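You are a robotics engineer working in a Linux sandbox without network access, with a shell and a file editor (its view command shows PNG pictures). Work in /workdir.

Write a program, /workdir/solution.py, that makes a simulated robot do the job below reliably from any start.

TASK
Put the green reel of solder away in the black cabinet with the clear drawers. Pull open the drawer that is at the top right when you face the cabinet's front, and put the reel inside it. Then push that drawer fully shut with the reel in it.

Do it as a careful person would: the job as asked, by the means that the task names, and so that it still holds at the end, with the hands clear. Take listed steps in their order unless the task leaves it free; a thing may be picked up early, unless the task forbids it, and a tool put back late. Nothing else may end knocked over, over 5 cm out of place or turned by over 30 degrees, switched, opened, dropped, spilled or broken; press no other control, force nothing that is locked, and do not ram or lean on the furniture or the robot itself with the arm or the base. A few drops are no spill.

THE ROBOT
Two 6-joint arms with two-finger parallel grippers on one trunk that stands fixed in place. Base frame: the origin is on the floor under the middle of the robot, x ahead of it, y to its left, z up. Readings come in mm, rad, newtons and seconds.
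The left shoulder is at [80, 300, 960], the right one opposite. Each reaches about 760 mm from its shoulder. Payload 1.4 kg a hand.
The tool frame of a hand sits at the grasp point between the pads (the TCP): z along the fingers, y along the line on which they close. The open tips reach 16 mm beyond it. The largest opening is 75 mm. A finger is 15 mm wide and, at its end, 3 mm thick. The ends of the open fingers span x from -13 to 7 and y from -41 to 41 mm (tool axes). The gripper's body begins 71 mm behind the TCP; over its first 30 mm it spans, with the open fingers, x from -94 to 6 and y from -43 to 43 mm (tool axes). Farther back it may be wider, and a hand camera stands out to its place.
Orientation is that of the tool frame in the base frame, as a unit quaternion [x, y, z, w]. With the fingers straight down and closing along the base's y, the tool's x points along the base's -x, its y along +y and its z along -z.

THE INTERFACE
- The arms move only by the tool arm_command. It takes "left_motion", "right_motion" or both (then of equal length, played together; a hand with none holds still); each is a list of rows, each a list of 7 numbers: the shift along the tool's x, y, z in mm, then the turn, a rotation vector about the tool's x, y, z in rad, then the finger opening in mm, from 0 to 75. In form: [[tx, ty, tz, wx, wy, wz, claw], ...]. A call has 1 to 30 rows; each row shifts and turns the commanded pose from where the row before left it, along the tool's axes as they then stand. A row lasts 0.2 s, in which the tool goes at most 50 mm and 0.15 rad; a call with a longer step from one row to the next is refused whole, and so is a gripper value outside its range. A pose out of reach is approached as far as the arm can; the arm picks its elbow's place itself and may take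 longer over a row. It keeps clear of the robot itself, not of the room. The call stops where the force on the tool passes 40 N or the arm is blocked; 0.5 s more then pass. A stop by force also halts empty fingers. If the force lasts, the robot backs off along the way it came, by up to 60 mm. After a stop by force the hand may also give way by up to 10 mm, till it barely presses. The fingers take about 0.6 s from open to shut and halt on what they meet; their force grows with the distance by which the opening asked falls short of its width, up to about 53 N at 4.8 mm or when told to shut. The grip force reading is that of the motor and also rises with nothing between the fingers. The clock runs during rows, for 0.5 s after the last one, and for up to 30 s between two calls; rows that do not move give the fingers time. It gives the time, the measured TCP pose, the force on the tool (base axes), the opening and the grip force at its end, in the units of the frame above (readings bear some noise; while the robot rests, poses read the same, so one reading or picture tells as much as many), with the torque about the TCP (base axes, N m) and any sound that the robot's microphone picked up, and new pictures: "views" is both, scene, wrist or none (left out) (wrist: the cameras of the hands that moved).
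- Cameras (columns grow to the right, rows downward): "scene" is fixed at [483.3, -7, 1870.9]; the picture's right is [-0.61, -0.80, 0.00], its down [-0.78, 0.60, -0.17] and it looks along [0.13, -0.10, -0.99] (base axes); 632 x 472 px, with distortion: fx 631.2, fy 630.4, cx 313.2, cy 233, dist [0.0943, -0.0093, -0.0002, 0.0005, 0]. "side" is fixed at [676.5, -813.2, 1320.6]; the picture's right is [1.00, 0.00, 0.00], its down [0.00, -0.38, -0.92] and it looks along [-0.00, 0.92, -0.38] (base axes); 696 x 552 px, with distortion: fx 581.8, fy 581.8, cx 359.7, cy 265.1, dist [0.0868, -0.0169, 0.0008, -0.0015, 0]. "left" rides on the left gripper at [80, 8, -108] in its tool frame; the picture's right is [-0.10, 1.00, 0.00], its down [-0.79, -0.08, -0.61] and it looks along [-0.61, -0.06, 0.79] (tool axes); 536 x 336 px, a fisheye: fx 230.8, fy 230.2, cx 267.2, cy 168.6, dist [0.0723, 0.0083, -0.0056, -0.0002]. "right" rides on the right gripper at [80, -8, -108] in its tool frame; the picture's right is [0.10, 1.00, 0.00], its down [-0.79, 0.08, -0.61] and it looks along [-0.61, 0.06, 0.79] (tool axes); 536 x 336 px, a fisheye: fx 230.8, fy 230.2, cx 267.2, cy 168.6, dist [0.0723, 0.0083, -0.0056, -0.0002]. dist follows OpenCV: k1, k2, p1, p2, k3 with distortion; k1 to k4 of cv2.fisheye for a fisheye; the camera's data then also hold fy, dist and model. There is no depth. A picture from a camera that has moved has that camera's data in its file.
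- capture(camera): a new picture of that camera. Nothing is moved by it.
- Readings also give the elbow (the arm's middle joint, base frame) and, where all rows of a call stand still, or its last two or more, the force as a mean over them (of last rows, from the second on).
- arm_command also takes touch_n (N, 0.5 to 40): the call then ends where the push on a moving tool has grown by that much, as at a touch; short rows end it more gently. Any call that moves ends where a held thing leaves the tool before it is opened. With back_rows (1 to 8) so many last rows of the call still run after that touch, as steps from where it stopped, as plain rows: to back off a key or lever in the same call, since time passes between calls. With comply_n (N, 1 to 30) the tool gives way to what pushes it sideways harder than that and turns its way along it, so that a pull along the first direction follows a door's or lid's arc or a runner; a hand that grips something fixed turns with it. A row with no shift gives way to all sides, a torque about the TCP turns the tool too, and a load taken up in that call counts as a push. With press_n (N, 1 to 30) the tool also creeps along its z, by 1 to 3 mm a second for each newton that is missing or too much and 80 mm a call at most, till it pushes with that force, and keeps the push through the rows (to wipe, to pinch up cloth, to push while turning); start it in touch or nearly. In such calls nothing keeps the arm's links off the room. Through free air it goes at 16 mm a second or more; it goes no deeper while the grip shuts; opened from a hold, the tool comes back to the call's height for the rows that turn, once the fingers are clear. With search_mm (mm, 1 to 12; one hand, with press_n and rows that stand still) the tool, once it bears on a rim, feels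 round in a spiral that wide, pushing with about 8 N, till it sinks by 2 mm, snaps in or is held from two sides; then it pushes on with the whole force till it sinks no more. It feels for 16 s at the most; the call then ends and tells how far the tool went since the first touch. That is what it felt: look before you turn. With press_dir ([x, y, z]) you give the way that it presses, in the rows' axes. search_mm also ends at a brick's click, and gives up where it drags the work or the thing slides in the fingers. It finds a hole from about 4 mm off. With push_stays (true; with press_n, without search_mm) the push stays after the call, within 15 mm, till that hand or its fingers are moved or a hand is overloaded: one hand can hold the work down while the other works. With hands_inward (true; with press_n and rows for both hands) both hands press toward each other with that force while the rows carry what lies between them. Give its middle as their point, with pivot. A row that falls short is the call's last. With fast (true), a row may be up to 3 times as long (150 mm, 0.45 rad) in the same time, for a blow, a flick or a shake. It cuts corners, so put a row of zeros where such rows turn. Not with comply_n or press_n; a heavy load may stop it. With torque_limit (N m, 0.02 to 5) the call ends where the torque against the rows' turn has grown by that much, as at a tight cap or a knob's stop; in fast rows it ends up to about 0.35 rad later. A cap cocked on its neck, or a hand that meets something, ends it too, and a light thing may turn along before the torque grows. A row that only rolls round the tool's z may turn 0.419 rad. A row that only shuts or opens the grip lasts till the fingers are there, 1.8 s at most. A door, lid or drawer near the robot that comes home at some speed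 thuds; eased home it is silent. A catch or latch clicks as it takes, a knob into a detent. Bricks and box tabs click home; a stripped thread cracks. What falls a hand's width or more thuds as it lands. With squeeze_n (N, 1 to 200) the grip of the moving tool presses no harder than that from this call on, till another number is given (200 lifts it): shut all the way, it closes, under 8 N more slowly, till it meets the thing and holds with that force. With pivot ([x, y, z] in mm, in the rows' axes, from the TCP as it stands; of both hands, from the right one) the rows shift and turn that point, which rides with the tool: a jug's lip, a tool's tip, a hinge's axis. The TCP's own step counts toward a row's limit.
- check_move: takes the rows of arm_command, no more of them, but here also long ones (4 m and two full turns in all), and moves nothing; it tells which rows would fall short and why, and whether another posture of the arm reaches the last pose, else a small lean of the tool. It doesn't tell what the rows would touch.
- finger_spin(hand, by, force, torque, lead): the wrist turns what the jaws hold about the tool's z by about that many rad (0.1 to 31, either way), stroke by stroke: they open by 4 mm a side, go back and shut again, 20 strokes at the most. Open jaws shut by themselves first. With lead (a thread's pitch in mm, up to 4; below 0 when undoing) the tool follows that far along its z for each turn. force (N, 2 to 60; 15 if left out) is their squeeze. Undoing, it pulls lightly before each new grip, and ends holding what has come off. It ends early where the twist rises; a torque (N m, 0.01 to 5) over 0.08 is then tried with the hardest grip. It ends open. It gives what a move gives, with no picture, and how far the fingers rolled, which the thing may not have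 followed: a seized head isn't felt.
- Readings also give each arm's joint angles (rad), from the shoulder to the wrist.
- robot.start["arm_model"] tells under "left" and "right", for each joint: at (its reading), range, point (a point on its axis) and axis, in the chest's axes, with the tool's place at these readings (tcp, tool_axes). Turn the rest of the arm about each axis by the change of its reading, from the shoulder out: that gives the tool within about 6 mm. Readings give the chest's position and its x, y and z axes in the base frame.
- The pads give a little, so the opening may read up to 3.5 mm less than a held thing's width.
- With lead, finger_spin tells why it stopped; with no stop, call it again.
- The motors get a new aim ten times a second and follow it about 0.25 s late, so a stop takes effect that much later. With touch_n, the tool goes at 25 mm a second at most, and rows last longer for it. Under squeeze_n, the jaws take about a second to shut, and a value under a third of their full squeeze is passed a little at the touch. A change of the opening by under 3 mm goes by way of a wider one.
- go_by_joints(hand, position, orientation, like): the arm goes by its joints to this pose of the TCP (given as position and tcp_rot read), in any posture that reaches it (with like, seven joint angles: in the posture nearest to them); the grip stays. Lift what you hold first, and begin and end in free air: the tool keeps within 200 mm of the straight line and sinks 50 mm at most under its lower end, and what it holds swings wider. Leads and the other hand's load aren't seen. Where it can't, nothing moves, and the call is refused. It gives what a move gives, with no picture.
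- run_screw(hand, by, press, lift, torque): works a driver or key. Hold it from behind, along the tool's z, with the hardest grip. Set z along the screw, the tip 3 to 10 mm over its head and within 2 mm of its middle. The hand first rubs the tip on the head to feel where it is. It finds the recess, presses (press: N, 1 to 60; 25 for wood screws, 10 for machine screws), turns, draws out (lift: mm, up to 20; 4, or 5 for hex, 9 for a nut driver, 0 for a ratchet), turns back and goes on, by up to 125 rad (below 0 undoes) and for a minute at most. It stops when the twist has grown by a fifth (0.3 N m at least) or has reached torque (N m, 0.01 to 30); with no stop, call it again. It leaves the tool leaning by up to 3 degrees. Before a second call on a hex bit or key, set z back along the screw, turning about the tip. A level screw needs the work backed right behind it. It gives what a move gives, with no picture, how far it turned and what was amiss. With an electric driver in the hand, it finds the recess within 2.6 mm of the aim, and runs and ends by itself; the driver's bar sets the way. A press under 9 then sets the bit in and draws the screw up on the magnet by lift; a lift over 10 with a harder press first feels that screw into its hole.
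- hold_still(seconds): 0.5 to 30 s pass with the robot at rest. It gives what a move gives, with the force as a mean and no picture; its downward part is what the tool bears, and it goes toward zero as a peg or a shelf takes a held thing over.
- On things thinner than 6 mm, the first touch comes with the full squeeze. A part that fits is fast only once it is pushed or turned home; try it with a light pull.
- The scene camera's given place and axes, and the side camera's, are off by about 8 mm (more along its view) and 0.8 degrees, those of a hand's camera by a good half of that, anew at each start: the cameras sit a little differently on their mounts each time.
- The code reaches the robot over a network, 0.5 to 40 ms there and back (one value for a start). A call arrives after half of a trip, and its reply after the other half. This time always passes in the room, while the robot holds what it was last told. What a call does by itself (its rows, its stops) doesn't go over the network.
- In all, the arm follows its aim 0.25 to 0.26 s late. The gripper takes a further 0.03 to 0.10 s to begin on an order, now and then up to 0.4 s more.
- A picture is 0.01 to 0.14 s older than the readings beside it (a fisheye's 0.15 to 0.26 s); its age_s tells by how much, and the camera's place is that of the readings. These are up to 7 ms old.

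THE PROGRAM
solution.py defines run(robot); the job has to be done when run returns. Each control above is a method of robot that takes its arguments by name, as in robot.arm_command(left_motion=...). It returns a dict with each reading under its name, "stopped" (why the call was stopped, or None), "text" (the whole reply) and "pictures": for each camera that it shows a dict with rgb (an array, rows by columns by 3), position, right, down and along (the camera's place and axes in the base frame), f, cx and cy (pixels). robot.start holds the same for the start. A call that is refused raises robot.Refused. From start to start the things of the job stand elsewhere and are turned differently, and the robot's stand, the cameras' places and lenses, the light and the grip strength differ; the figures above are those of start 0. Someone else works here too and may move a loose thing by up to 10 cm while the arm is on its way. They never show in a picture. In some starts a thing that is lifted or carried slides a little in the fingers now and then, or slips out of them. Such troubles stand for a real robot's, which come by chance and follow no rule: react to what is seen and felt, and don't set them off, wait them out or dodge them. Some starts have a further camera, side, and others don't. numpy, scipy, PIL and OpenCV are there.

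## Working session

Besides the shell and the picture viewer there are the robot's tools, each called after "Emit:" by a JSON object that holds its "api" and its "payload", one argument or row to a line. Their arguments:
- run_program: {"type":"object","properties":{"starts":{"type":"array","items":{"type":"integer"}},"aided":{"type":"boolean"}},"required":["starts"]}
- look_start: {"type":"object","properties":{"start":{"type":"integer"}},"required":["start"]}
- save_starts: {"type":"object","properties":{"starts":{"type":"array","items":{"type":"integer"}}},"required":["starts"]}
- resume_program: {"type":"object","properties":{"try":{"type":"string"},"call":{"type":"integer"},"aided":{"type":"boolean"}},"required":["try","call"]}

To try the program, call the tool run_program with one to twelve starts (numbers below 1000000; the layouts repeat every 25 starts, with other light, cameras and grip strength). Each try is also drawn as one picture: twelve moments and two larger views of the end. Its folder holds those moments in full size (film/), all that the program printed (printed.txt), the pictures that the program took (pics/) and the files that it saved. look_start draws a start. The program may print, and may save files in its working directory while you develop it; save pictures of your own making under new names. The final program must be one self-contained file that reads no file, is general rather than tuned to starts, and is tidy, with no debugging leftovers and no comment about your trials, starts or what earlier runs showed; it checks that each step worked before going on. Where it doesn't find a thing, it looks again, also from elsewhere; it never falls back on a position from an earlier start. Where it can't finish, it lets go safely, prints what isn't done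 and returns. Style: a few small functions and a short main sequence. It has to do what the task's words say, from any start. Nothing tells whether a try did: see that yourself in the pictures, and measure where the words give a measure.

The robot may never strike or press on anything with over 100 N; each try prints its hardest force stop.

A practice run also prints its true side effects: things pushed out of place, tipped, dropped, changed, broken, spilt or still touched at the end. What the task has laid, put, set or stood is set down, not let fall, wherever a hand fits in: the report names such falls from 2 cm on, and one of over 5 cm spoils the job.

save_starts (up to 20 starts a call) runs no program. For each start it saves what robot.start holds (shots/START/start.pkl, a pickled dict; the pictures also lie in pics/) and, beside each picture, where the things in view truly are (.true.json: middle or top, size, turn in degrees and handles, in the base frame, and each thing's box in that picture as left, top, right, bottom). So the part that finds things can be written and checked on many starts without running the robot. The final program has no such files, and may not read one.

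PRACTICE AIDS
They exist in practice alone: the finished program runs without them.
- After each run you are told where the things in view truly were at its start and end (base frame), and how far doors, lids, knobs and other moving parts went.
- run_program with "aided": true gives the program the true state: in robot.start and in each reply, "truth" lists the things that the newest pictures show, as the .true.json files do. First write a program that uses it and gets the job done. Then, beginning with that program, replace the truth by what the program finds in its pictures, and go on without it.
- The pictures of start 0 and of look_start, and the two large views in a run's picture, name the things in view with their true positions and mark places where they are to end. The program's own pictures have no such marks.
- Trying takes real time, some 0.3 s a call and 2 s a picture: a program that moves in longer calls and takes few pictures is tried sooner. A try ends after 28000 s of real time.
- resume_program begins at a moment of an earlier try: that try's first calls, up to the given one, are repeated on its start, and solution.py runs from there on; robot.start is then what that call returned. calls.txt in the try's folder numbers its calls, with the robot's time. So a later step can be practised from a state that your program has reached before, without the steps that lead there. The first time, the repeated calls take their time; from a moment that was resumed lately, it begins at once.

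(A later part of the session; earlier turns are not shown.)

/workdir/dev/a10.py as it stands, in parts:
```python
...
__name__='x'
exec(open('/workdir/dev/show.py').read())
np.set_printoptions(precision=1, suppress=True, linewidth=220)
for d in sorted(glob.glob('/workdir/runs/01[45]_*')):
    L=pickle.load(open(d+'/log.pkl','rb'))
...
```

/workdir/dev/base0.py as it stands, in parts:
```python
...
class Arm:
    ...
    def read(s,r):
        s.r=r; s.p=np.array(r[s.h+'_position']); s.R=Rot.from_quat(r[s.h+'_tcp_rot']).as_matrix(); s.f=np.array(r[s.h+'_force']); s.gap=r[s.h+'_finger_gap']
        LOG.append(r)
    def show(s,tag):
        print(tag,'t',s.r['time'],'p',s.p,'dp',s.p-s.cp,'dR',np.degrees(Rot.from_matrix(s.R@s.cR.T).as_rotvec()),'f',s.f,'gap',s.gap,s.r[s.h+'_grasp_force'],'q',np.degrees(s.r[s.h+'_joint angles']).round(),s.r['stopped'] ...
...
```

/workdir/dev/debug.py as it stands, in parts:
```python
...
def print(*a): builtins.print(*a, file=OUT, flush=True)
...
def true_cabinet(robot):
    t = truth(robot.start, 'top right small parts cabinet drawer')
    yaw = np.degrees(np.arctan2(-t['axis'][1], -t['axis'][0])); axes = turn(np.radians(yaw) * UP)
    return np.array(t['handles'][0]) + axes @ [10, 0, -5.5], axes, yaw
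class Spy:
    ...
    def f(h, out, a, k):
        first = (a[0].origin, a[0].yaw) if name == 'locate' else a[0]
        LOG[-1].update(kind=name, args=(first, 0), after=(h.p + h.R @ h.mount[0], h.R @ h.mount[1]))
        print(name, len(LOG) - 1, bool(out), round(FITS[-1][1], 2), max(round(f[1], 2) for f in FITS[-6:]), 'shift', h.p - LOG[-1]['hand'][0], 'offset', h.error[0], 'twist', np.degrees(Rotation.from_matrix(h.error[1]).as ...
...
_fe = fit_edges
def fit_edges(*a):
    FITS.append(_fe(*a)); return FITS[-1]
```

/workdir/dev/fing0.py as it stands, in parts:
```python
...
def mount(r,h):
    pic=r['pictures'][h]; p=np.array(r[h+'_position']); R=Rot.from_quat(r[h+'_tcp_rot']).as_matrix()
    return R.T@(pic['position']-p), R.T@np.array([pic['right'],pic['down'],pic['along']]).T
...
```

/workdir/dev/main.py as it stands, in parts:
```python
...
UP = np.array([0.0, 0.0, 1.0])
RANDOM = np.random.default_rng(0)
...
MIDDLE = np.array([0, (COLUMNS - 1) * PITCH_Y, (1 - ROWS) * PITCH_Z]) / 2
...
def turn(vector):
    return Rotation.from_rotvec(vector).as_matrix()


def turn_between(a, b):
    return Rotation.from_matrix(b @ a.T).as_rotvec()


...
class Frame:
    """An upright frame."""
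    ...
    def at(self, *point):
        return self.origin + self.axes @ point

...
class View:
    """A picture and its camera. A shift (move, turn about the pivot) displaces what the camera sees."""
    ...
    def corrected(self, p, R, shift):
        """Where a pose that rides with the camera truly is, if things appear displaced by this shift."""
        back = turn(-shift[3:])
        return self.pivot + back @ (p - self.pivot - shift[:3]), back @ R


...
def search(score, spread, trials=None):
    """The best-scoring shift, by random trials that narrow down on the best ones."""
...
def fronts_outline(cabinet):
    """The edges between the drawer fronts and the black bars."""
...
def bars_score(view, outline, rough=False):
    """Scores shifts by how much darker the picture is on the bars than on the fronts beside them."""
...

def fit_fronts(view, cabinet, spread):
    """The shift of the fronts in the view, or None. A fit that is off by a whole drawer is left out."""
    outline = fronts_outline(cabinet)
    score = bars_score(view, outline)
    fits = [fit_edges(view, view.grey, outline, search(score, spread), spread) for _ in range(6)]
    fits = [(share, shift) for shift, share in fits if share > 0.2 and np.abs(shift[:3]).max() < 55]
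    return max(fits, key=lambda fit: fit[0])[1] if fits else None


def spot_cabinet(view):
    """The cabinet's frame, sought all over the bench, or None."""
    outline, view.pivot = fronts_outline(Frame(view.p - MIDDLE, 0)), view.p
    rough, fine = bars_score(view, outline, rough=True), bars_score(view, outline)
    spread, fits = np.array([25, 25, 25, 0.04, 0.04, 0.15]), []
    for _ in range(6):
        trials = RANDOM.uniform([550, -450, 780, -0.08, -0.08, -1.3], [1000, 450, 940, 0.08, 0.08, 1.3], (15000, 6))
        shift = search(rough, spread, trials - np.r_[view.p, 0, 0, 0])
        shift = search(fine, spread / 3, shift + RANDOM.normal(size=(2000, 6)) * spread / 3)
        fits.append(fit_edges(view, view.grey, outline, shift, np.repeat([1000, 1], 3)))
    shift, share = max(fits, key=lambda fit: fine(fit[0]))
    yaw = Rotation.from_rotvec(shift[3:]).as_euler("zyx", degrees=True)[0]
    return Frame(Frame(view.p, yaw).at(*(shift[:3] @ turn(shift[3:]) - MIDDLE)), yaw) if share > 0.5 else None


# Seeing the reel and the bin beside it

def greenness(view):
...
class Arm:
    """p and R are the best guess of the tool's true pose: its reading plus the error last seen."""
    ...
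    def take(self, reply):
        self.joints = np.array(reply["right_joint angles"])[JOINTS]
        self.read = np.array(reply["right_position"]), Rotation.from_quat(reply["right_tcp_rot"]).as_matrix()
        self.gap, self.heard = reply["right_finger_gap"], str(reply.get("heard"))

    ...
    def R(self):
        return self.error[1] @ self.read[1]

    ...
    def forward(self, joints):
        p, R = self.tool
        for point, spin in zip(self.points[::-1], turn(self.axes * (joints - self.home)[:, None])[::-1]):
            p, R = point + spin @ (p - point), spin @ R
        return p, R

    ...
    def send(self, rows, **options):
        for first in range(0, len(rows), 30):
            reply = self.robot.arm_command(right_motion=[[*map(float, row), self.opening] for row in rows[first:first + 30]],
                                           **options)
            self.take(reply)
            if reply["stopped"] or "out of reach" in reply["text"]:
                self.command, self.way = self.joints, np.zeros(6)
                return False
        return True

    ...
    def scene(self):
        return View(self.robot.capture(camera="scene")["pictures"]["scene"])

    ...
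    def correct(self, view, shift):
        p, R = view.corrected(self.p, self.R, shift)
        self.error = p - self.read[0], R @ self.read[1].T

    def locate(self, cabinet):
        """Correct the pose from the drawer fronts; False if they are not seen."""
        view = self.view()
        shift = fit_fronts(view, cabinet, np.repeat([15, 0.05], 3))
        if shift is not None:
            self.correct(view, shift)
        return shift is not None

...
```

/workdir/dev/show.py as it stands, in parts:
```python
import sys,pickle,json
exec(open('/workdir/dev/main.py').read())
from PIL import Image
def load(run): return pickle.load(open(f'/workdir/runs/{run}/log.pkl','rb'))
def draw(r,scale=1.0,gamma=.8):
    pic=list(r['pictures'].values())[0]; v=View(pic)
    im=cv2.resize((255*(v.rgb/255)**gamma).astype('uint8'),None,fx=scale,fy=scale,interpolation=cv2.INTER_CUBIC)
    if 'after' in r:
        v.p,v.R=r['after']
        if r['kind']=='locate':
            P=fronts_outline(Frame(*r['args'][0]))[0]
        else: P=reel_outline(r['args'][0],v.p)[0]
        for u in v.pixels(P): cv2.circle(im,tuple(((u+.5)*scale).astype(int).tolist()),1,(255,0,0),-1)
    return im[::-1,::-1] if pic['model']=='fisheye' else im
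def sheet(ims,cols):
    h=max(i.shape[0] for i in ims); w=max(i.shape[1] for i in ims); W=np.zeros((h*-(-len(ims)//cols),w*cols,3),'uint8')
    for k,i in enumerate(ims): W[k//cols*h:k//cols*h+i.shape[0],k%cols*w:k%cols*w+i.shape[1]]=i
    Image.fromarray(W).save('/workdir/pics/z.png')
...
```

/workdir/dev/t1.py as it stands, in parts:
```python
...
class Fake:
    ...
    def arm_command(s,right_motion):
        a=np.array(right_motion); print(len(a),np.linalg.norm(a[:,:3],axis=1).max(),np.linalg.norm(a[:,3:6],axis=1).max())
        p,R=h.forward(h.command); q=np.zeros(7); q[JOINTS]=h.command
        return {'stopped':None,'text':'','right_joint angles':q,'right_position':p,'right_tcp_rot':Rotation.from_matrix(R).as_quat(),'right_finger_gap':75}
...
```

```bash
cd /workdir; cat > dev/a11.py <<'EOF'
import sys,glob
__name__='x'
exec(open('/workdir/dev/show.py').read())
np.set_printoptions(precision=1, suppress=True, linewidth=220)
def truecab(start):
    t=next(t for t in start['truth'] if t['name']=='top right small parts cabinet drawer')
    yaw=np.degrees(np.arctan2(-t['axis'][1], -t['axis'][0])); axes = turn(np.radians(yaw) * UP)
    return Frame(np.array(t['handles'][0]) + axes @ [10, 0, -5.5], yaw)
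class R_: pass
out={}
for d in sorted(glob.glob('/workdir/runs/01[45]_*')):
    L=pickle.load(open(d+'/log.pkl','rb')); cab=truecab(L[0]); rob=R_(); rob.start=L[0]; arm=Arm(rob)
    print(d[-12:]); rows=[]
    for i,r in enumerate(L):
        if 'view' in r and r.get('kind') in (None,'locate') and len(rows)<3:
            last=next(q for q in L[i::-1] if q.get('call')=='arm_command')
            arm.take(last); v=View(r['pictures']['right']); p,R=r['read']
            v.p,v.R,v.pivot=p+R@r['mount'][0],R@r['mount'][1],p
            o=fronts_outline(cab); sc=bars_score(v,o); fits=[]
            for sp in ([15,.05],[15,.08],[10,.1],[20,.05]):
                sp=np.repeat(sp,3)
                fits+=[fit_edges(v,v.grey,o,search(sc,sp,RANDOM.normal(size=(12000,6))*sp),sp) for _ in range(2)]
            fits=[f for f in fits if np.abs(f[0][:3]).max()<55]
            s,sh=max(fits,key=lambda f:f[1]); pt,Rt=v.corrected(p,R,s)
            tw=turn_between(R,Rt)
            print('  ',i,round(sh,2),'off',pt-p,'twist',np.degrees(tw),'in tool',(pt-p)@R,np.degrees(tw@R),'q',np.degrees(arm.joints))
            rows.append((arm.joints,pt-p,tw,R))
    out[d]=rows
pickle.dump(out,open('/workdir/dev/errs.pkl','wb'))
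EOF
time python3 dev/a11.py
```

```text
s/014_start0
   3 0.84 off [13.4 -3.4 -1.6] twist [-1.3  3.1 -3.9] in tool [-7.4 -3.5 11.2] [3.8 3.1 1.5] q [ 43.6  26.2  68.5  45.1 121.8  31.4]
   5 0.42 off [  3.5  -1.  -21.9] twist [ 1.1  2.3 -2. ] in tool [ 1.8 21.9  3.2] [-2.1  2.1  1.5] q [ 28.7  47.8  94.1 -52.3 110.7 -89.3]
   7 0.43 off [  9.3  -3.1 -22. ] twist [ 1.6  3.3 -1.3] in tool [ 3.9 22.5  7.5] [-3.   1.3  2. ] q [ 26.5  63.9  70.5 -47.4 107.  -92.5]
/014_start11
   3 0.85 off [3.8 2.1 9. ] twist [0.4 0.2 0.3] in tool [-9.4  2.  -2.9] [-0.4  0.2  0.1] q [ 43.8  26.4  68.8  44.5 122.1  31.5]
   5 0.43 off [-5.   2.6 10.3] twist [-0.6 -0.1 -0.3] in tool [ -3.  -10.3  -4.8] [ 0.1  0.3 -0.6] q [ 18.5  44.6 108.4 -63.  104.5 -89.6]
   7 0.39 off [-9.5  7.8  5.5] twist [-0.2 -1.5 -0.6] in tool [-8.5 -5.4 -8.9] [ 1.5  0.6 -0.3] q [ 17.2  61.5  79.7 -51.3 102.8 -89.6]
s/014_start2
   3 0.87 off [ 8.6 -1.   0.7] twist [ 1.8  3.5 -2.9] in tool [-6.1 -1.1  6.1] [1.  3.5 3.2] q [ 43.8  26.5  68.1  45.1 121.6  31.7]
   5 0.43 off [  4.8  -4.8 -12.1] twist [2.7 1.8 1.3] in tool [ 5.5 12.1  4.1] [-1.4 -1.2  2.9] q [ 28.9  48.3  97.9 -56.6 111.1 -89.8]
   7 0.42 off [  4.6  -2.9 -14. ] twist [2.7 1.4 1. ] in tool [ 2.7 14.3  3.8] [-1.  -0.9  2.9] q [ 27.1  66.   67.5 -45.4 109.8 -93.5]
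/014_start29
   3 0.73 off [-3.3 -4.3  4.4] twist [ 0.6 -0.7  2.9] in tool [-1.2 -4.3 -5.3] [-2.6 -0.7 -1.4] q [ 43.8  25.7  69.7  44.2 121.7  31.5]
   5 0.28 off [-6.3 -0.2  5.3] twist [-1.5 -0.5  0.5] in tool [-1.8  5.3 -5.9] [-0.9  0.5 -1.3] q [ 35.9  54.1  91.7 -56.2 141.3  90.1]
   7 0.28 off [-8.6  1.1  4. ] twist [-2.2 -1.2  1.3] in tool [-1.1  3.7 -8.7] [-1.7  1.3 -1.8] q [ 27.   56.1  88.8 -52.7 132.2  92.6]
s/014_start4
   3 0.71 off [-2.4 -4.7  5.8] twist [0.8 0.  2.7] in tool [-2.9 -4.7 -5.6] [-2.5  0.  -1.2] q [ 43.9  26.2  69.   44.5 121.9  31.6]
   5 0.35 off [-4.9  0.4 10.1] twist [-0.2  0.6  0.4] in tool [-0.8 10.1 -4.9] [ 0.5  0.4 -0.4] q [ 36.9  57.   91.4 -58.8 141.2  89.8]
   7 0.23 off [-9.  -1.8  3.4] twist [-2.4 -1.6  3.1] in tool [-3.8  3.7 -8.2] [-2.   3.2 -1.8] q [ 25.8  58.3  90.3 -60.9 129.4  89.4]
s/014_start6
   3 0.73 off [-4.6  0.7  8.6] twist [ 4.5 -0.4 -0.4] in tool [-3.5  0.7 -9.1] [-2.6 -0.5  3.7] q [ 43.9  26.2  69.1  44.6 121.8  31.5]
   5 0.32 off [-5.3 -3.2 21.2] twist [5.1 0.4 0.1] in tool [-4.4 21.2 -4.3] [1.6 0.1 4.9] q [ 37.   50.2  98.5 -58.8 141.   89.9]
   7 0.25 off [-8.5 -5.7 13. ] twist [ 2.8 -2.4  2.1] in tool [-8.5 12.7 -6.4] [-1.8  1.8  3.4] q [ 26.9  60.2  88.6 -61.5 131.2  84.2]
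/015_start10
   3 0.77 off [  7.5 -18.4 -13.2] twist [-5.2  4.2  1.6] in tool [  5.3 -18.4  14.2] [ 2.1  4.2 -5. ] q [ 43.8  25.7  69.6  44.1 121.8  31.4]
   6 0.45 off [-22.  -11.7   0.6] twist [-9.  11.3  0.4] in tool [ 14.2   5.2 -19.7] [-0.7 14.5  0. ] q [26.4 54.2 27.  46.8 79.6 -8.8]
   10 0.29 off [ 27.5  -2.3 -21.1] twist [-4.2  6.5 -0.6] in tool [  1.2 -25.9  23.2] [ 5.  -0.5 -6. ] q [ 36.6  60.4  89.3 -75.2 142.5  88. ]
s/015_start2
   3 0.85 off [9.  0.5 1.2] twist [ 1.7  3.6 -3. ] in tool [-6.7  0.5  6.1] [1.2 3.6 3.3] q [ 43.8  26.3  68.6  44.6 121.6  31.9]
   6 0.74 off [ 3.1  1.5 -5.4] twist [ 2.3  3.5 -2.8] in tool [2.3 1.4 5.8] [0.7 3.4 3.7] q [ 26.9  55.7  28.2  47.4 108.6  15.7]
   9 0.47 off [  8.1  -4.2 -10.1] twist [2.4 2.6 1.6] in tool [ 5.2 10.7  6.6] [-2.1 -1.6  2.9] q [ 29.2  51.7  95.2 -60.4 108.  -93.8]
s/015_start5
   3 0.88 off [ 9.9 -0.4 -0.5] twist [-3.4  2.5 -1.2] in tool [-6.  -0.5  7.9] [ 3.1  2.5 -1.8] q [ 44.   25.7  69.3  44.3 121.7  31.4]
   6 0.76 off [ 2.2  1.2 -7. ] twist [-2.7  2.8 -1. ] in tool [4.  1.1 6.2] [ 2.5  2.9 -1.3] q [ 25.7  53.2  31.8  47.  107.2  15.4]
   9 0.49 off [  9.2   2.1 -10.4] twist [-2.2  2.6 -0.1] in tool [-0.  11.   8.7] [-2.9  0.1 -1.7] q [ 29.8  50.8  94.9 -59.3 110.3 -88.6]
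s/015_start7
   3 0.75 off [-1.9  1.   8.8] twist [ 2.3 -0.4 -0.2] in tool [-5.5  0.9 -7.1] [-1.3 -0.4  1.9] q [ 44.   26.   69.6  44.2 122.   31.7]
   6 0.51 off [-12.8   2.9   6. ] twist [ 0.6 -1.7 -0.1] in tool [ 0.1 10.5 -9.8] [ 0.5 -1.7 -0.5] q [ 24.6  56.7  27.6  45.   77.4 -10. ]
   10 0.31 off [-5.1 -2.1  7.3] twist [ 1.1 -1.4 -0.8] in tool [-3.4  7.2 -4.6] [-1.  -0.8  1.5] q [ 34.2  51.3  92.5 -51.8 139.   90.9]
s/015_start8
   3 0.85 off [8.4 2.7 2.7] twist [-2.1  3.6  0.9] in tool [-7.5  2.7  4.6] [ 0.6  3.6 -2.2] q [ 43.9  25.8  69.6  44.5 122.2  31.6]
   6 0.77 off [ 2.6  0.7 -2.6] twist [-1.6  2.2  1.4] in tool [0.3 0.5 3.7] [-0.1  2.3 -2. ] q [ 24.4  48.9  40.8  42.  106.2  14.7]
   9 0.51 off [ 7.8  0.2 -2.8] twist [-3.3  1.6  1.8] in tool [0.9 3.1 7.7] [-2.1 -1.8 -3.1] q [ 30.6  52.8  92.8 -57.8 113.6 -88.8]
s/015_start9
   3 0.82 off [2.4 9.1 9.4] twist [ 2.5  0.  -3.4] in tool [-8.8  9.  -4.3] [1.  0.  4.1] q [ 43.8  26.   68.7  45.1 121.7  31.7]
   6 0.6 off [-1.4  7.7  5.1] twist [ 2.3  0.  -3.1] in tool [-3.4  7.8 -3.9] [ 1.  -0.1  3.7] q [ 26.2  55.9  29.9  44.5 108.2  15.2]
   9 0.5 off [-4.3 -2.9 -0.3] twist [4.3 0.2 0.8] in tool [ 1.9  0.6 -4.8] [ 0.7 -0.9  4.3] q [ 28.3  52.6  93.9 -54.5 106.8 -92. ]
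real	2m16.991s
user	1m47.145s
sys	0m6.252s
```

```bash
cd /workdir; cat > dev/a12.py <<'EOF'
import sys,glob
__name__='x'
exec(open('/workdir/dev/show.py').read())
np.set_printoptions(precision=1, suppress=True, linewidth=220)
E=pickle.load(open('/workdir/dev/errs.pkl','rb'))
class R_: pass
res={}
for d,rows in E.items():
    L=pickle.load(open(d+'/log.pkl','rb')); rob=R_(); rob.start=L[0]; arm=Arm(rob)
    def J(q):
        p,R=arm.forward(q); c=[]
        for k in range(6):
            p1,R1=arm.forward(q+1e-4*np.eye(6)[k]); c.append(np.r_[p1-p,turn_between(R,R1)]/1e-4)
        return np.array(c).T
    q0,e0,t0,R0=rows[0]
    for q,e,t,R in rows[1:]:
        if np.linalg.norm(t)>0.2: continue
        y=np.r_[e,t]
        res.setdefault('none',[]).append(y)
        res.setdefault('trans',[]).append(y-np.r_[e0,0,0,0])
        res.setdefault('base',[]).append(y-np.r_[e0,t0])
        res.setdefault('tool',[]).append(y-np.r_[R@R0.T@e0,R@R0.T@t0])
        for name,sg in (('joints',[.5,.5,.5,2,2,2]),('joints2',[1,1,1,2,2,2])):
            S=np.diag(np.radians(sg)**2); N=np.diag(np.r_[[3]*3,np.radians([.7]*3)]**2)
            dq=S@J(q0).T@np.linalg.solve(J(q0)@S@J(q0).T+N,np.r_[e0,t0])
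            res.setdefault(name,[]).append(y-J(q)@dq)
for k,v in res.items():
    v=np.array(v); v[:,3:]=np.degrees(v[:,3:]); print(k,'mean',v.mean(0),'rms',np.sqrt((v**2).mean(0)),'max',np.abs(v).max(0))
EOF
python3 dev/a12.py
```

```text
none mean [ 0.1 -0.3 -1.7  0.3  0.9  0.1] rms [ 8.8  3.4 11.6  2.5  2.3  1.5] max [27.5  7.8 22.   5.1  6.5  3.1]
trans mean [-4.   0.3 -5.3  0.3  0.9  0.1] rms [7.3 5.3 9.3 2.5 2.3 1.5] max [20.  16.1 20.3  5.1  6.5  3.1]
base mean [-4.   0.3 -5.3 -0.1 -0.6  0.8] rms [7.3 5.3 9.3 1.6 1.2 2.2] max [20.  16.1 20.3  3.1  2.3  4.6]
tool mean [-1.1 -4.1 -1.1 -0.1  1.6  1.4] rms [ 4.6  6.4 12.3  0.9  2.9  2.5] max [10.5 12.3 25.8  2.2  6.8  5.5]
joints mean [-2.1  1.8 -2.2 -0.1  0.7  0.1] rms [7.6 5.8 4.5 0.8 1.3 0.9] max [18.9 10.6 10.7  2.   2.7  1.8]
joints2 mean [-3.7  2.8 -2.5 -0.   0.6  0. ] rms [7.2 6.6 4.3 0.8 1.2 0.9] max [15.6 12.   9.   2.   2.8  1.7]
```

```bash
cd /workdir; python3 - <<'EOF'
s=open('dev/main.py').read()
old=s[s.index('def fit_fronts'):s.index('# Seeing the reel and the bin')]
new='''def fit_fronts(view, cabinet, spread):
    """The likeliest shift of the fronts in the view, or None. A fit that is off by a whole drawer is left out."""
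    outline = fronts_outline(cabinet)
    score = bars_score(view, outline)
    fits = [fit_edges(view, view.grey, outline, search(score, spread), spread) for _ in range(6)]
    shift, share = max(fits, key=lambda fit: fit[1] - 0.01 * np.sum((fit[0] / spread) ** 2))
    return shift if share > 0.2 and np.linalg.norm(shift / spread) < 4 else None


def spot_cabinet(view):
    """The cabinet's frame, sought all over the bench, or None; and the shift by which it seems to lean."""
    outline, view.pivot = fronts_outline(Frame(view.p - MIDDLE, 0)), view.p
    rough, fine = bars_score(view, outline, rough=True), bars_score(view, outline)
    spread, fits = np.array([25, 25, 25, 0.04, 0.04, 0.15]), []
    for _ in range(6):
        trials = RANDOM.uniform([550, -450, 780, -0.08, -0.08, -1.3], [1000, 450, 940, 0.08, 0.08, 1.3], (15000, 6))
        shift = search(rough, spread, trials - np.r_[view.p, 0, 0, 0])
        shift = search(fine, spread / 3, shift + RANDOM.normal(size=(2000, 6)) * spread / 3)
        fits.append(fit_edges(view, view.grey, outline, shift, np.repeat([1000, 1], 3)))
    shift, share = max(fits, key=lambda fit: fine(fit[0]))
    upright = Frame(view.p, Rotation.from_rotvec(shift[3:]).as_euler("zyx", degrees=True)[0])
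    cabinet = Frame(upright.at(*(shift[:3] @ turn(shift[3:]) - MIDDLE)), upright.yaw)
    return cabinet if share > 0.5 else None, np.r_[0, 0, 0, turn_between(upright.axes, turn(shift[3:]))]


'''
s=s.replace(old,new).replace("fit_fronts(view, cabinet, np.repeat([15, 0.05], 3))","fit_fronts(view, cabinet, np.repeat([15, 0.04], 3))")
open('dev/main.py','w').write(s)
EOF
cat > dev/a13.py <<'EOF'
import sys,glob
__name__='x'
exec(open('/workdir/dev/show.py').read())
np.set_printoptions(precision=1, suppress=True, linewidth=220)
FITS=[]; _fe=fit_edges
def fit_edges(*a):
    FITS.append(_fe(*a)); return FITS[-1]
class R_:
    def capture(s,camera): return s.cur
ims=[]
for d in sorted(glob.glob('/workdir/runs/'+sys.argv[1])):
    L=pickle.load(open(d+'/log.pkl','rb')); rob=R_(); rob.start=L[0]; arm=Arm(rob); n=0
    print(d[-12:])
    for i,r in enumerate(L[1:],1):
        if r['call']=='arm_command': arm.take(r); continue
        rob.cur=r; n+=1
        if n==1:
            view=arm.view(); cab,lean=spot_cabinet(view); arm.correct(view,lean)
        elif 'scene' in r['pictures'] and n==2:
            sc=arm.scene(); sc.pivot=cab.origin; sh=fit_fronts(sc,cab,np.array([20,20,20,.015,.015,.05])); 
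            print('   scene',sh is not None and (sh[:3],np.degrees(sh[3:])))
            sh=sh*[1,1,1,0,0,1]; arm.correct(sc,-sh); cab=Frame(cab.origin+sh[:3],cab.yaw+np.degrees(sh[5]))
            print('   survey',arm.error[0],np.degrees(turn_between(np.eye(3),arm.error[1])))
        elif n<5:
            ok=arm.locate(cab); sp=np.repeat([15,.04],3)
            print('  ',i,ok,arm.error[0],np.degrees(turn_between(np.eye(3),arm.error[1])),[(round(float(f[1]),2),round(float(np.linalg.norm(f[0]/sp)),1)) for f in FITS[-6:]])
            ims.append(draw(dict(r,kind='locate',args=((cab.origin,cab.yaw),0),after=(arm.p+arm.R@arm.mount[0],arm.R@arm.mount[1])),1.3))
sheet(ims[:6],2)
EOF
python3 dev/a13.py '015_start1*' ; python3 dev/a13.py '01[45]_start[2-9]*' > /tmp/o2; cat /tmp/o2; python3 dev/a13.py '015_start1*'
```

```text
/015_start10
   scene (array([ 3.4, 22.7, -6.1]), array([ 1.2, -0.6,  2. ]))
   survey [ -1.9  13.6 -15.6] [-5.2  4.2  2.2]
   6 True [-38.3  10.8  -6.1] [-8.4 10.   2.2] [(0.43, 3.9), (0.38, 3.1), (0.42, 3.6), (0.43, 4.2), (0.43, 3.8), (0.42, 3.8)]
   10 False [-38.3  10.8  -6.1] [-8.4 10.   2.2] [(0.15, 4.5), (0.31, 4.4), (0.29, 4.8), (0.29, 4.8), (0.29, 4.9), (0.3, 5.0)]
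s/014_start2
   5 True [  1.1   4.9 -20.4] [2.5 2.1 4.3] [(0.43, 2.2), (0.43, 2.2), (0.42, 2.2), (0.42, 2.2), (0.42, 2.2), (0.43, 2.2)]
   7 True [ -1.4  10.5 -23.3] [2.7 1.4 3.8] [(0.33, 0.3), (0.32, 1.5), (0.34, 0.4), (0.35, 1.0), (0.43, 0.6), (0.33, 0.3)]
   19 True [ -0.1   9.8 -13.7] [2.2 3.4 0.8] [(0.66, 1.7), (0.67, 1.7), (0.67, 1.7), (0.66, 1.7), (0.66, 1.7), (0.66, 1.7)]
/014_start29
   5 True [-3.3 -4.1  2.7] [-1.5 -0.4 -2.3] [(0.27, 1.4), (0.27, 1.4), (0.27, 1.4), (0.25, 2.3), (0.26, 1.4), (0.25, 2.3)]
   7 True [-8.7 -4.9  1.3] [-2.1 -1.1 -1.6] [(0.26, 0.7), (0.27, 0.6), (0.24, 0.8), (0.25, 0.7), (0.26, 0.7), (0.26, 0.7)]
   21 True [-3.5 -3.8  0.5] [-0.1 -3.4 -0.3] [(0.25, 2.9), (0.24, 3.0), (0.24, 3.0), (0.32, 1.5), (0.24, 2.5), (0.32, 1.5)]
s/014_start4
   5 True [-2.6 -2.6  3.6] [-0.4  0.3 -2.1] [(0.33, 1.1), (0.34, 1.2), (0.34, 1.1), (0.35, 1.1), (0.34, 1.2), (0.34, 1.2)]
   7 True [-6.3 -7.9  4.9] [ 0.7  1.7 -1.4] [(0.21, 2.2), (0.22, 1.8), (0.18, 2.0), (0.19, 2.0), (0.21, 2.1), (0.24, 1.0)]
   22 True [-13.9   1.1  -0.1] [-1.6 -2.9 -1.1] [(0.33, 2.4), (0.33, 2.4), (0.33, 2.4), (0.33, 2.4), (0.33, 2.4), (0.33, 2.4)]
s/014_start6
   5 True [-0.3 -2.1 14.4] [5.2 0.4 0.5] [(0.31, 1.0), (0.28, 1.1), (0.26, 1.1), (0.27, 1.1), (0.26, 1.1), (0.28, 1.1)]
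   7 True [-3.2 -3.9  6.2] [ 2.9 -2.4  2.4] [(0.25, 1.8), (0.25, 1.9), (0.25, 1.9), (0.2, 0.8), (0.2, 1.0), (0.25, 1.9)]
   20 True [-10.    2.9  -3.7] [ 2.6 -1.8  0.5] [(0.29, 1.2), (0.31, 1.3), (0.3, 1.2), (0.3, 1.3), (0.29, 1.2), (0.29, 1.3)]
s/015_start2
   scene (array([  5. , -32.7,  12.5]), array([-0. , -0.5, -3.2]))
   survey [  6.2 -15.6   3.6] [ 1.7  3.6 -3.2]
   6 True [  1.9 -15.1  -3.1] [ 2.3  3.5 -3. ] [(0.72, 0.6), (0.73, 0.6), (0.75, 0.6), (0.73, 0.6), (0.74, 0.6), (0.72, 0.6)]
   9 True [  6.9 -20.7  -7.5] [2.4 2.7 1.4] [(0.48, 2.0), (0.45, 2.1), (0.44, 2.1), (0.47, 2.1), (0.46, 2.1), (0.45, 2.0)]
s/015_start5
   scene (array([  2. , -10.2,   8.4]), array([ 0. , -0.1, -0.7]))
   survey [ 2.2 -7.2  2.1] [-3.4  2.5 -0.6]
   6 True [-4.8 -3.9 -4.4] [-2.8  2.8 -0.4] [(0.75, 0.7), (0.73, 0.7), (0.75, 0.7), (0.76, 0.7), (0.74, 0.7), (0.76, 0.7)]
   9 True [ 2.2 -2.8 -7.9] [-2.2  2.6  0.5] [(0.49, 0.7), (0.49, 0.7), (0.49, 0.7), (0.49, 0.7), (0.49, 0.7), (0.5, 0.7)]
s/015_start7
   scene (array([-10.3,   5.8,   5.6]), array([-0.2, -0. ,  0.4]))
   survey [-11.    4.5   6.7] [ 2.3 -0.4  0.4]
   6 True [-21.    7.1   3.5] [ 0.8 -1.7  0.6] [(0.51, 1.2), (0.49, 1.2), (0.51, 1.1), (0.49, 1.1), (0.5, 1.1), (0.5, 1.2)]
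   10 True [-14.    3.8   4.7] [ 1.  -1.6 -0.4] [(0.3, 0.7), (0.3, 0.7), (0.29, 0.6), (0.3, 0.7), (0.32, 0.7), (0.32, 0.7)]
s/015_start8
   scene (array([18.1,  9.1,  3.8]), array([ 0.3, -0.5,  1.1]))
   survey [15.4  3.2 -4.6] [-2.1  3.6  1.1]
   6 True [ 10.2   1.5 -10.1] [-1.6  2.2  1.6] [(0.78, 0.9), (0.77, 0.9), (0.77, 0.9), (0.78, 0.9), (0.77, 0.9), (0.77, 0.9)]
   9 True [16.8  0.9 -9.8] [-3.3  1.9  2.2] [(0.5, 0.9), (0.49, 0.9), (0.48, 0.9), (0.49, 0.9), (0.49, 0.9), (0.49, 0.9)]
s/015_start9
   scene (array([  4.8, -18.9,  16.4]), array([ 0. , -0.9, -3.8]))
   survey [ 8.3  2.2 16.5] [ 2.5  0.  -3.8]
   6 True [ 5.4 -0.2 12. ] [ 2.3  0.  -3.4] [(0.59, 0.4), (0.59, 0.4), (0.6, 0.4), (0.6, 0.4), (0.6, 0.4), (0.6, 0.4)]
   9 True [  2.  -10.6   6.8] [4.3 0.1 0.4] [(0.44, 1.8), (0.49, 2.0), (0.49, 2.0), (0.46, 1.9), (0.48, 2.0), (0.49, 2.0)]
/015_start10
   scene (array([ 3.4, 22.7, -6.1]), array([ 1.2, -0.6,  2. ]))
   survey [ -1.9  13.6 -15.6] [-5.2  4.2  2.2]
   6 True [-38.3  10.8  -6.1] [-8.4 10.   2.2] [(0.43, 3.9), (0.38, 3.1), (0.42, 3.6), (0.43, 4.2), (0.43, 3.8), (0.42, 3.8)]
   10 False [-38.3  10.8  -6.1] [-8.4 10.   2.2] [(0.15, 4.5), (0.31, 4.4), (0.29, 4.8), (0.29, 4.8), (0.29, 4.9), (0.3, 5.0)]
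```

View /workdir/pics/z.png

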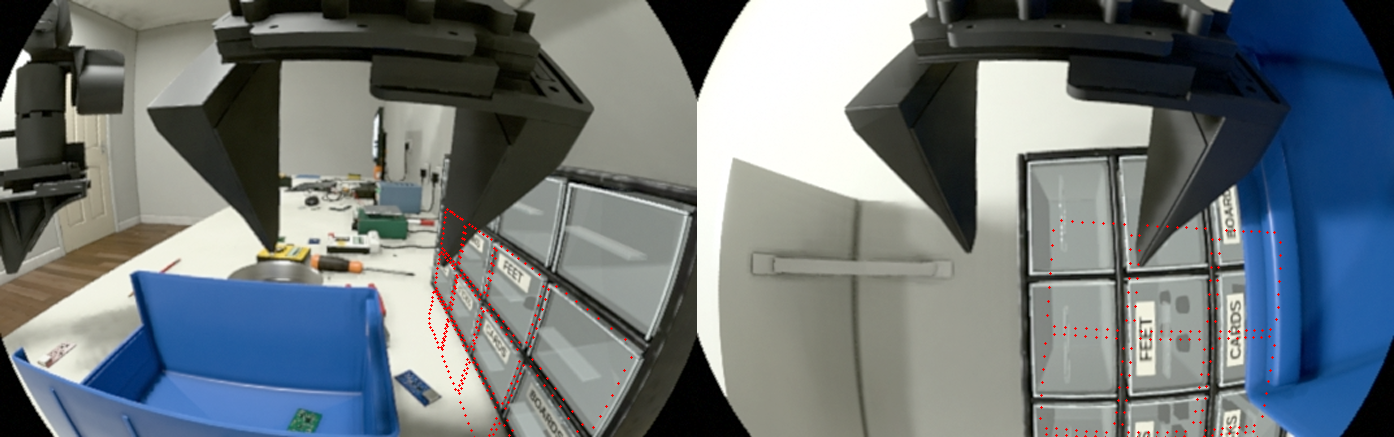

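```bash
cd /workdir; python3 - <<'EOF'
import pickle,numpy as np
np.set_printoptions(precision=1, suppress=True, linewidth=220)
L=pickle.load(open('runs/015_start10/log.pkl','rb'))
print(L[6].keys()); print(L[6]['text']); print(L[5]['text']); print({k:v for k,v in L[6]['pictures']['right'].items() if k!='rgb'})
for i in (4,5,7): print(i,np.array(L[i]['kw']['right_motion']) if 'right_motion' in L[i]['kw'] else None)
EOF
head -60 runs/015_start10/calls.txt | cut -c1-150
```

```text
dict_keys(['stopped', 'text', 'taken', 'truth', 'pictures', 'call', 'kw', 'view', 'hand', 'read', 'gap', 't', 'mount', 'kind', 'args', 'after'])
taken
time: 19.8
left_position: [397.9, 297.4, 884.4]
left_tcp_rot: [0.005, 1.0, -0.003, 0.002]
left_force: [-0.6, 0.3, 0.1]
left_torque: [0.0, -0.02, 0.0]
left_finger_gap: 75.0
left_grasp_force: 0.1
left_joint angles: [0.005, 0.468, 0.0, 1.628, 1.044, 1.566, -0.005]
left_elbow: [196.9, 299.2, 1197.5]
right_position: [612.4, 0.1, 1029.6]
right_tcp_rot: [-0.309, 0.841, 0.148, 0.419]
right_force: [-11.6, -5.5, -4.4]
right_torque: [0.02, -0.11, -0.07]
right_finger_gap: 75.2
right_grasp_force: 0.0
right_joint angles: [0.461, 0.946, 0.0, 0.471, 0.817, 1.389, -0.154]
right_elbow: [270.3, -199.1, 1113.4]
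right joints allow a turn about the tool's z of: [2.269, -1.92]
chest position: [0.1, 0.2, 960.0]
chest axes: [[1.0, 0.0, 0.0], [0.0, 1.0, 0.0], [0.0, 0.0, 1.0]]
{'position': array([ 515.1,  -91.8, 1030.4]), 'right': array([-0.7,  0.7, -0.1]), 'down': array([-0.1,  0.1,  1. ]), 'along': array([0.7, 0.7, 0. ]), 'f': 230.8, 'cx': 267.2, 'cy': 168.6, 'fy': 230.2, 'dist': array([ 0.1,  0. , -0. , -0. ]), 'model': 'fisheye', 'age_s': 0.191}
4 None
5 [[ 0.5 -0.   0.7 -0.   0.  -0.  75. ]
 [ 0.5 -0.   0.7 -0.   0.  -0.  75. ]
 [ 0.5 -0.   0.7 -0.   0.  -0.  75. ]
 [ 0.4 -0.   0.9 -0.   0.  -0.  75. ]
 [-0.1 -0.1  1.7 -0.   0.  -0.  75. ]
 [-1.6 -0.1  2.5 -0.  -0.  -0.  75. ]
 [-3.9  0.2  3.8 -0.  -0.  -0.  75. ]
 [-5.1 -0.1  5.7 -0.  -0.  -0.  75. ]
 [-6.2 -0.6  7.5 -0.  -0.  -0.  75. ]
 [-7.2 -1.4  9.1 -0.  -0.  -0.  75. ]
 [-7.9 -2.3 10.2 -0.  -0.  -0.  75. ]
 [-6.9 -3.6 11.3 -0.1 -0.  -0.  75. ]
 [-6.1 -4.7 11.2 -0.1  0.  -0.  75. ]
 [-5.7 -5.4 10.7 -0.1  0.  -0.  75. ]
 [-5.1 -5.7  9.7 -0.   0.  -0.  75. ]
 [-4.2 -5.6  8.3 -0.   0.  -0.  75. ]
 [-3.2 -5.1  6.6 -0.   0.  -0.  75. ]
 [-2.9 -4.2  5.1 -0.  -0.  -0.  75. ]
 [-1.9 -3.1  3.4 -0.  -0.  -0.  75. ]
 [-1.9 -2.   2.1 -0.  -0.  -0.  75. ]
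 [-1.1 -0.9  1.  -0.  -0.  -0.  75. ]
 [-0.9 -0.3  0.2 -0.  -0.  -0.  75. ]]
7 [[-1.9  0.2 -1.5  0.  -0.  -0.  75. ]
 [-1.9  0.2 -1.5  0.  -0.  -0.  75. ]
 [-1.2  0.4 -1.6  0.  -0.  -0.  75. ]
 [-1.3  0.5 -1.7  0.  -0.  -0.  75. ]
 [-1.9  1.  -1.9  0.  -0.  -0.  75. ]
 [-1.7  1.4 -0.6  0.  -0.  -0.  75. ]
 [-2.6  2.1 -0.8  0.  -0.  -0.  75. ]
 [-3.2  2.5 -1.   0.  -0.  -0.  75. ]
 [-3.5  2.7 -0.9  0.  -0.  -0.  75. ]
 [-3.3  2.5 -0.8  0.  -0.  -0.  75. ]
 [-2.7  2.  -0.6  0.  -0.  -0.  75. ]
 [-1.8  1.3 -0.3  0.  -0.  -0.  75. ]
 [-0.8  0.6 -0.1  0.  -0.  -0.  75. ]
 [-0.1  0.1 -0.   0.  -0.  -0.  75. ]]
1 5.2 s arm_command
2 11.1 s arm_command
3 11.1 s capture
4 13.5 s capture
5 19.8 s arm_command
6 19.8 s capture
7 24.4 s arm_command
8 31.1 s arm_command
9 33.0 s arm_command
10 33.1 s capture
11 36.1 s arm_command
12 39.7 s arm_command
13 43.0 s arm_command
14 45.4 s arm_command
15 47.8 s arm_command
16 50.2 s arm_command
17 52.8 s arm_command
18 55.1 s arm_command
19 56.9 s arm_command
20 61.1 s arm_command
21 63.5 s arm_command
22 65.8 s arm_command
23 68.2 s arm_command
24 70.6 s arm_command
25 73.0 s arm_command
26 74.7 s arm_command
27 78.1 s arm_command
28 82.3 s arm_command
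29 88.8 s arm_command
30 88.9 s capture
31 94.9 s arm_command
32 99.5 s arm_command
33 99.6 s capture
34 103.5 s arm_command
35 103.5 s capture
36 107.0 s arm_command
37 107.0 s capture
38 110.1 s arm_command
39 110.2 s capture
40 112.6 s arm_command
41 117.0 s arm_command
42 121.7 s arm_command
43 126.4 s arm_command
44 130.0 s arm_command
45 132.4 s arm_command
46 135.6 s arm_command
47 138.8 s arm_command
48 142.4 s arm_command
49 144.8 s arm_command
50 147.2 s arm_command
51 149.5 s arm_command
52 151.9 s arm_command
53 154.3 s arm_command
54 156.7 s arm_command
55 159.2 s arm_command
56 161.4 s arm_command
57 165.2 s arm_command
58 171.8 s arm_command
59 171.8 s capture
60 178.3 s arm_command
```

```bash
cd /workdir; cat > solution.py <<'EOF'
import numpy as np, time
def run(robot):
    out=open('out.txt','w')
    def show(r,tag):
        e=next((t for t in r.get('truth',[]) if t['name']=='solder reel'),None)
        print(tag,r['time'],r['right_position'],np.degrees(r['right_joint angles']).round(1),r['right_force'],e and e['centre'],file=out,flush=True)
    show(robot.start,'start')
    for k in range(30):
        show(robot.hold_still(seconds=0.5),'hold')
    for k in range(10):
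        show(robot.arm_command(right_motion=[[0,0,0,0,0,0,0]]),'row')
EOF
```

```text
(no output)
```

Emit:
{"api": "resume_program", "payload": {
  "try": "015_start10",
  "call": 45,
  "aided": true
}}

```text
start 10: the program ran to its end; ended at 171 s after 40 calls; force stops 0; side effects: solder reel is still touched; picture: runs/016_start10/film.png
truly, at the start (base frame, mm): top right small parts cabinet drawer middle [769.0, -165.0, 925.0], slid to 0.0 (shut 0.0, open 125.0); solder reel middle [571.0, -120.0, 754.0], turned 72.0 degrees; top right small parts cabinet drawer inside top [770.0, -166.0, 906.0], turned -135.0 degrees; used adapter board middle [403.0, 304.0, 744.0], turned -135.0 degrees; insulating tape middle [590.0, 244.0, 749.0], turned -135.0 degrees; parts bin middle [559.0, 78.0, 802.0], turned -135.0 degrees; pencil middle [580.0, 481.0, 744.0], turned -135.0 degrees; box of wood screws middle [668.0, -251.0, 766.0], turned -51.0 degrees; steel parts dish middle [721.0, 269.0, 761.0], turned -135.0 degrees; used adapter board middle [608.0, 49.0, 748.0], turned -149.0 degrees; used adapter board middle [607.0, 1.0, 748.0], turned -127.0 degrees; middle right small parts cabinet drawer middle [769.0, -165.0, 848.0], slid to 0.0 (shut 0.0, open 125.0); bottom right small parts cabinet drawer middle [769.0, -165.0, 770.0], slid to 0.0 (shut 0.0, open 125.0); tester's TEST key middle [800.0, 412.0, 764.0], slid to -0.0 (shut 0.0, open 2.0); pliers middle [803.0, 156.0, 748.0], turned -126.0 degrees
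truly, at the end (base frame, mm): top right small parts cabinet drawer middle [681.0, -77.0, 925.0], slid to 123.9 (shut 0.0, open 125.0); solder reel middle [700.0, -56.0, 980.0], turned 74.0 degrees; top right small parts cabinet drawer inside top [682.0, -78.0, 906.0], turned -135.0 degrees; used adapter board middle [403.0, 304.0, 744.0], turned -135.0 degrees; top third small parts cabinet drawer middle [841.0, -93.0, 925.0], slid to 0.0 (shut 0.0, open 125.0); middle right small parts cabinet drawer middle [769.0, -165.0, 848.0], slid to 0.0 (shut 0.0, open 125.0); rubber foot middle [807.0, -85.0, 833.0], turned -135.0 degrees; middle third small parts cabinet drawer middle [841.0, -93.0, 848.0], slid to 0.0 (shut 0.0, open 125.0); rubber foot middle [833.0, -59.0, 833.0], turned -135.0 degrees; top second small parts cabinet drawer middle [913.0, -20.0, 925.0], slid to 0.0 (shut 0.0, open 125.0); rubber foot middle [850.0, -129.0, 833.0], turned -135.0 degrees; insulating tape middle [590.0, 244.0, 749.0], turned -135.0 degrees; bottom right small parts cabinet drawer middle [769.0, -165.0, 770.0], slid to 0.0 (shut 0.0, open 125.0); used adapter board middle [735.0, 14.0, 744.0], turned -104.0 degrees; middle second small parts cabinet drawer middle [913.0, -20.0, 848.0], slid to 0.0 (shut 0.0, open 125.0); bottom third small parts cabinet drawer middle [841.0, -93.0, 770.0], slid to 0.0 (shut 0.0, open 125.0)
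truly, parts that move: top right small parts cabinet drawer slides from 0 (shut) to 125 (open) mm: 0 at the start, 0 to 124.8 on the way, 123.9 at the end; middle right small parts cabinet drawer slides from 0 (shut) to 125 (open) mm: 0 at the start, 0 to 0 on the way, 0 at the end; bottom right small parts cabinet drawer slides from 0 (shut) to 125 (open) mm: 0 at the start, 0 to 0 on the way, 0 at the end; tester's TEST key slides from 0 (shut) to 2 (open) mm: -0 at the start, -0 to -0 on the way, -0 at the end; top third small parts cabinet drawer slides from 0 (shut) to 125 (open) mm: 0 at the start, 0 to 0 on the way, 0 at the end; middle third small parts cabinet drawer slides from 0 (shut) to 125 (open) mm: 0 at the start, 0 to 0 on the way, 0 at the end; top second small parts cabinet drawer slides from 0 (shut) to 125 (open) mm: 0 at the start, 0 to 0 on the way, 0 at the end; bottom third small parts cabinet drawer slides from 0 (shut) to 125 (open) mm: 0 at the start, 0 to 0 on the way, 0 at the end
```

```bash
cd /workdir; cat runs/016_start10/out.txt
```

```text
start 132.5 [686.2, -52.7, 1019.5] [ 17.6  49.7   0.   49.7  13.3  71.  -10.7] [2.9, 0.6, 5.3] [700.0, -55.0, 980.0]
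hold 133.5 [686.2, -52.7, 1019.5] [ 17.6  49.7   0.   49.7  13.3  71.  -10.7] [2.7, 0.3, 4.7] [700.0, -55.0, 980.0]
hold 134.5 [686.2, -52.7, 1019.5] [ 17.6  49.7   0.   49.8  13.3  71.  -10.7] [2.6, 0.4, 4.6] [700.0, -55.0, 980.0]
hold 135.6 [686.2, -52.7, 1019.5] [ 17.6  49.7   0.   49.8  13.3  71.  -10.7] [2.8, 0.7, 5.0] [700.0, -55.0, 980.0]
hold 136.6 [686.2, -52.7, 1019.5] [ 17.6  49.7   0.   49.8  13.3  71.  -10.7] [2.9, -0.3, 5.7] [700.0, -55.0, 980.0]
hold 137.6 [686.2, -52.7, 1019.5] [ 17.6  49.7   0.   49.8  13.3  71.  -10.7] [2.4, 1.1, 4.8] [700.0, -55.0, 980.0]
hold 138.6 [686.2, -52.7, 1019.5] [ 17.6  49.7   0.   49.8  13.3  71.  -10.7] [1.4, 0.3, 3.9] [700.0, -55.0, 980.0]
hold 139.7 [686.2, -52.7, 1019.5] [ 17.6  49.7   0.   49.8  13.3  71.  -10.7] [1.1, 0.6, 6.0] [700.0, -55.0, 980.0]
hold 140.7 [686.2, -52.7, 1019.5] [ 17.6  49.7   0.   49.8  13.3  71.  -10.7] [2.5, 0.3, 4.6] [700.0, -55.0, 980.0]
hold 141.7 [686.2, -52.7, 1019.5] [ 17.6  49.7   0.   49.8  13.3  71.  -10.7] [1.3, 0.7, 5.3] [700.0, -55.0, 980.0]
hold 142.7 [686.2, -52.7, 1019.5] [ 17.6  49.7   0.   49.8  13.3  71.  -10.7] [2.7, 0.7, 4.4] [700.0, -56.0, 980.0]
hold 143.7 [686.2, -52.7, 1019.5] [ 17.6  49.7   0.   49.8  13.3  71.  -10.7] [1.7, 0.4, 4.8] [700.0, -56.0, 980.0]
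hold 144.8 [686.2, -52.7, 1019.5] [ 17.6  49.7   0.   49.8  13.3  71.  -10.7] [1.5, 0.9, 4.6] [700.0, -56.0, 980.0]
hold 145.8 [686.2, -52.7, 1019.5] [ 17.6  49.7   0.   49.8  13.3  71.  -10.7] [1.3, -0.5, 4.4] [700.0, -56.0, 980.0]
hold 146.8 [686.2, -52.7, 1019.5] [ 17.6  49.6   0.   49.8  13.2  71.  -10.7] [1.7, 0.5, 4.5] [700.0, -56.0, 980.0]
hold 147.8 [686.2, -52.7, 1019.5] [ 17.6  49.6   0.   49.8  13.2  71.  -10.7] [1.2, 0.2, 5.2] [700.0, -56.0, 980.0]
hold 148.8 [686.2, -52.7, 1019.5] [ 17.6  49.6   0.   49.8  13.2  71.  -10.7] [1.9, 0.1, 4.5] [700.0, -56.0, 980.0]
hold 149.9 [686.2, -52.7, 1019.5] [ 17.6  49.6   0.   49.9  13.2  71.  -10.7] [0.9, 0.8, 4.8] [700.0, -56.0, 980.0]
hold 150.9 [686.2, -52.7, 1019.4] [ 17.6  49.6   0.   49.9  13.2  71.  -10.7] [1.3, 0.4, 4.1] [700.0, -56.0, 980.0]
hold 151.9 [686.2, -52.7, 1019.4] [ 17.6  49.6   0.   49.9  13.2  71.  -10.7] [1.7, 0.1, 4.7] [700.0, -56.0, 980.0]
hold 152.9 [686.2, -52.7, 1019.4] [ 17.6  49.6   0.   49.9  13.2  71.  -10.7] [1.7, 0.7, 5.5] [700.0, -56.0, 980.0]
hold 154.0 [686.2, -52.7, 1019.4] [ 17.6  49.6   0.   49.9  13.2  71.  -10.7] [1.7, -0.3, 4.4] [700.0, -56.0, 980.0]
hold 155.0 [686.2, -52.7, 1019.4] [ 17.6  49.6   0.   49.9  13.2  71.  -10.7] [1.6, 0.6, 5.2] [700.0, -56.0, 980.0]
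hold 156.0 [686.2, -52.8, 1019.4] [ 17.6  49.6   0.   49.9  13.2  71.  -10.7] [1.1, -0.6, 3.4] [700.0, -56.0, 980.0]
hold 157.0 [686.2, -52.8, 1019.4] [ 17.6  49.6   0.   49.9  13.2  71.  -10.7] [1.5, 0.2, 4.3] [700.0, -56.0, 980.0]
hold 158.1 [686.2, -52.8, 1019.4] [ 17.6  49.6   0.   49.9  13.2  71.  -10.7] [1.3, 0.5, 3.5] [700.0, -56.0, 980.0]
hold 159.1 [686.2, -52.8, 1019.4] [ 17.6  49.6   0.   49.9  13.2  71.  -10.7] [1.2, -0.5, 3.8] [700.0, -56.0, 980.0]
hold 160.1 [686.2, -52.8, 1019.4] [ 17.6  49.6   0.   49.9  13.2  71.  -10.7] [1.0, 0.0, 3.8] [700.0, -56.0, 980.0]
hold 161.1 [686.2, -52.8, 1019.4] [ 17.6  49.6   0.   49.9  13.2  71.  -10.7] [0.8, -0.2, 4.3] [700.0, -56.0, 980.0]
hold 162.2 [686.2, -52.8, 1019.4] [ 17.6  49.6   0.   49.9  13.2  71.  -10.7] [0.7, -0.2, 4.3] [700.0, -56.0, 980.0]
hold 163.2 [686.2, -52.8, 1019.4] [ 17.6  49.6   0.   49.9  13.2  71.  -10.7] [0.6, 0.4, 4.1] [700.0, -56.0, 980.0]
row 163.9 [686.2, -52.8, 1019.4] [ 17.6  49.6   0.   49.9  13.2  71.  -10.7] [0.9, 0.0, 5.0] [700.0, -56.0, 980.0]
row 164.6 [686.2, -52.8, 1019.4] [ 17.6  49.6   0.   49.9  13.2  71.  -10.7] [0.7, 0.7, 4.8] [700.0, -56.0, 980.0]
row 165.4 [686.2, -52.8, 1019.4] [ 17.6  49.6   0.   49.9  13.2  71.  -10.7] [1.6, 0.5, 4.7] [700.0, -56.0, 980.0]
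row 166.1 [686.2, -52.8, 1019.4] [ 17.6  49.6   0.   49.9  13.2  71.  -10.7] [0.8, 0.0, 3.8] [700.0, -56.0, 980.0]
row 166.8 [686.2, -52.8, 1019.3] [ 17.6  49.6   0.   49.9  13.2  71.  -10.7] [1.0, 0.5, 4.0] [700.0, -56.0, 980.0]
row 167.6 [686.2, -52.8, 1019.3] [ 17.6  49.6   0.   49.9  13.2  71.  -10.7] [1.0, -0.4, 4.3] [700.0, -56.0, 980.0]
row 168.3 [686.2, -52.8, 1019.3] [ 17.6  49.6   0.   49.9  13.2  71.  -10.7] [0.8, 0.8, 4.7] [700.0, -56.0, 980.0]
row 169.0 [686.2, -52.8, 1019.3] [ 17.6  49.6   0.   49.9  13.2  71.  -10.7] [1.5, 0.5, 3.8] [700.0, -56.0, 980.0]
row 169.8 [686.2, -52.8, 1019.3] [ 17.6  49.6   0.   49.9  13.2  71.  -10.7] [1.1, 0.3, 4.9] [700.0, -56.0, 980.0]
row 170.5 [686.2, -52.8, 1019.3] [ 17.6  49.6   0.   50.   13.2  71.  -10.7] [0.6, -0.4, 5.1] [700.0, -56.0, 980.0]
```

```bash
cd /workdir; sed -i 's/range(30)/range(12)/; s/range(10)/range(12)/' solution.py
```

```text
(no output)
```

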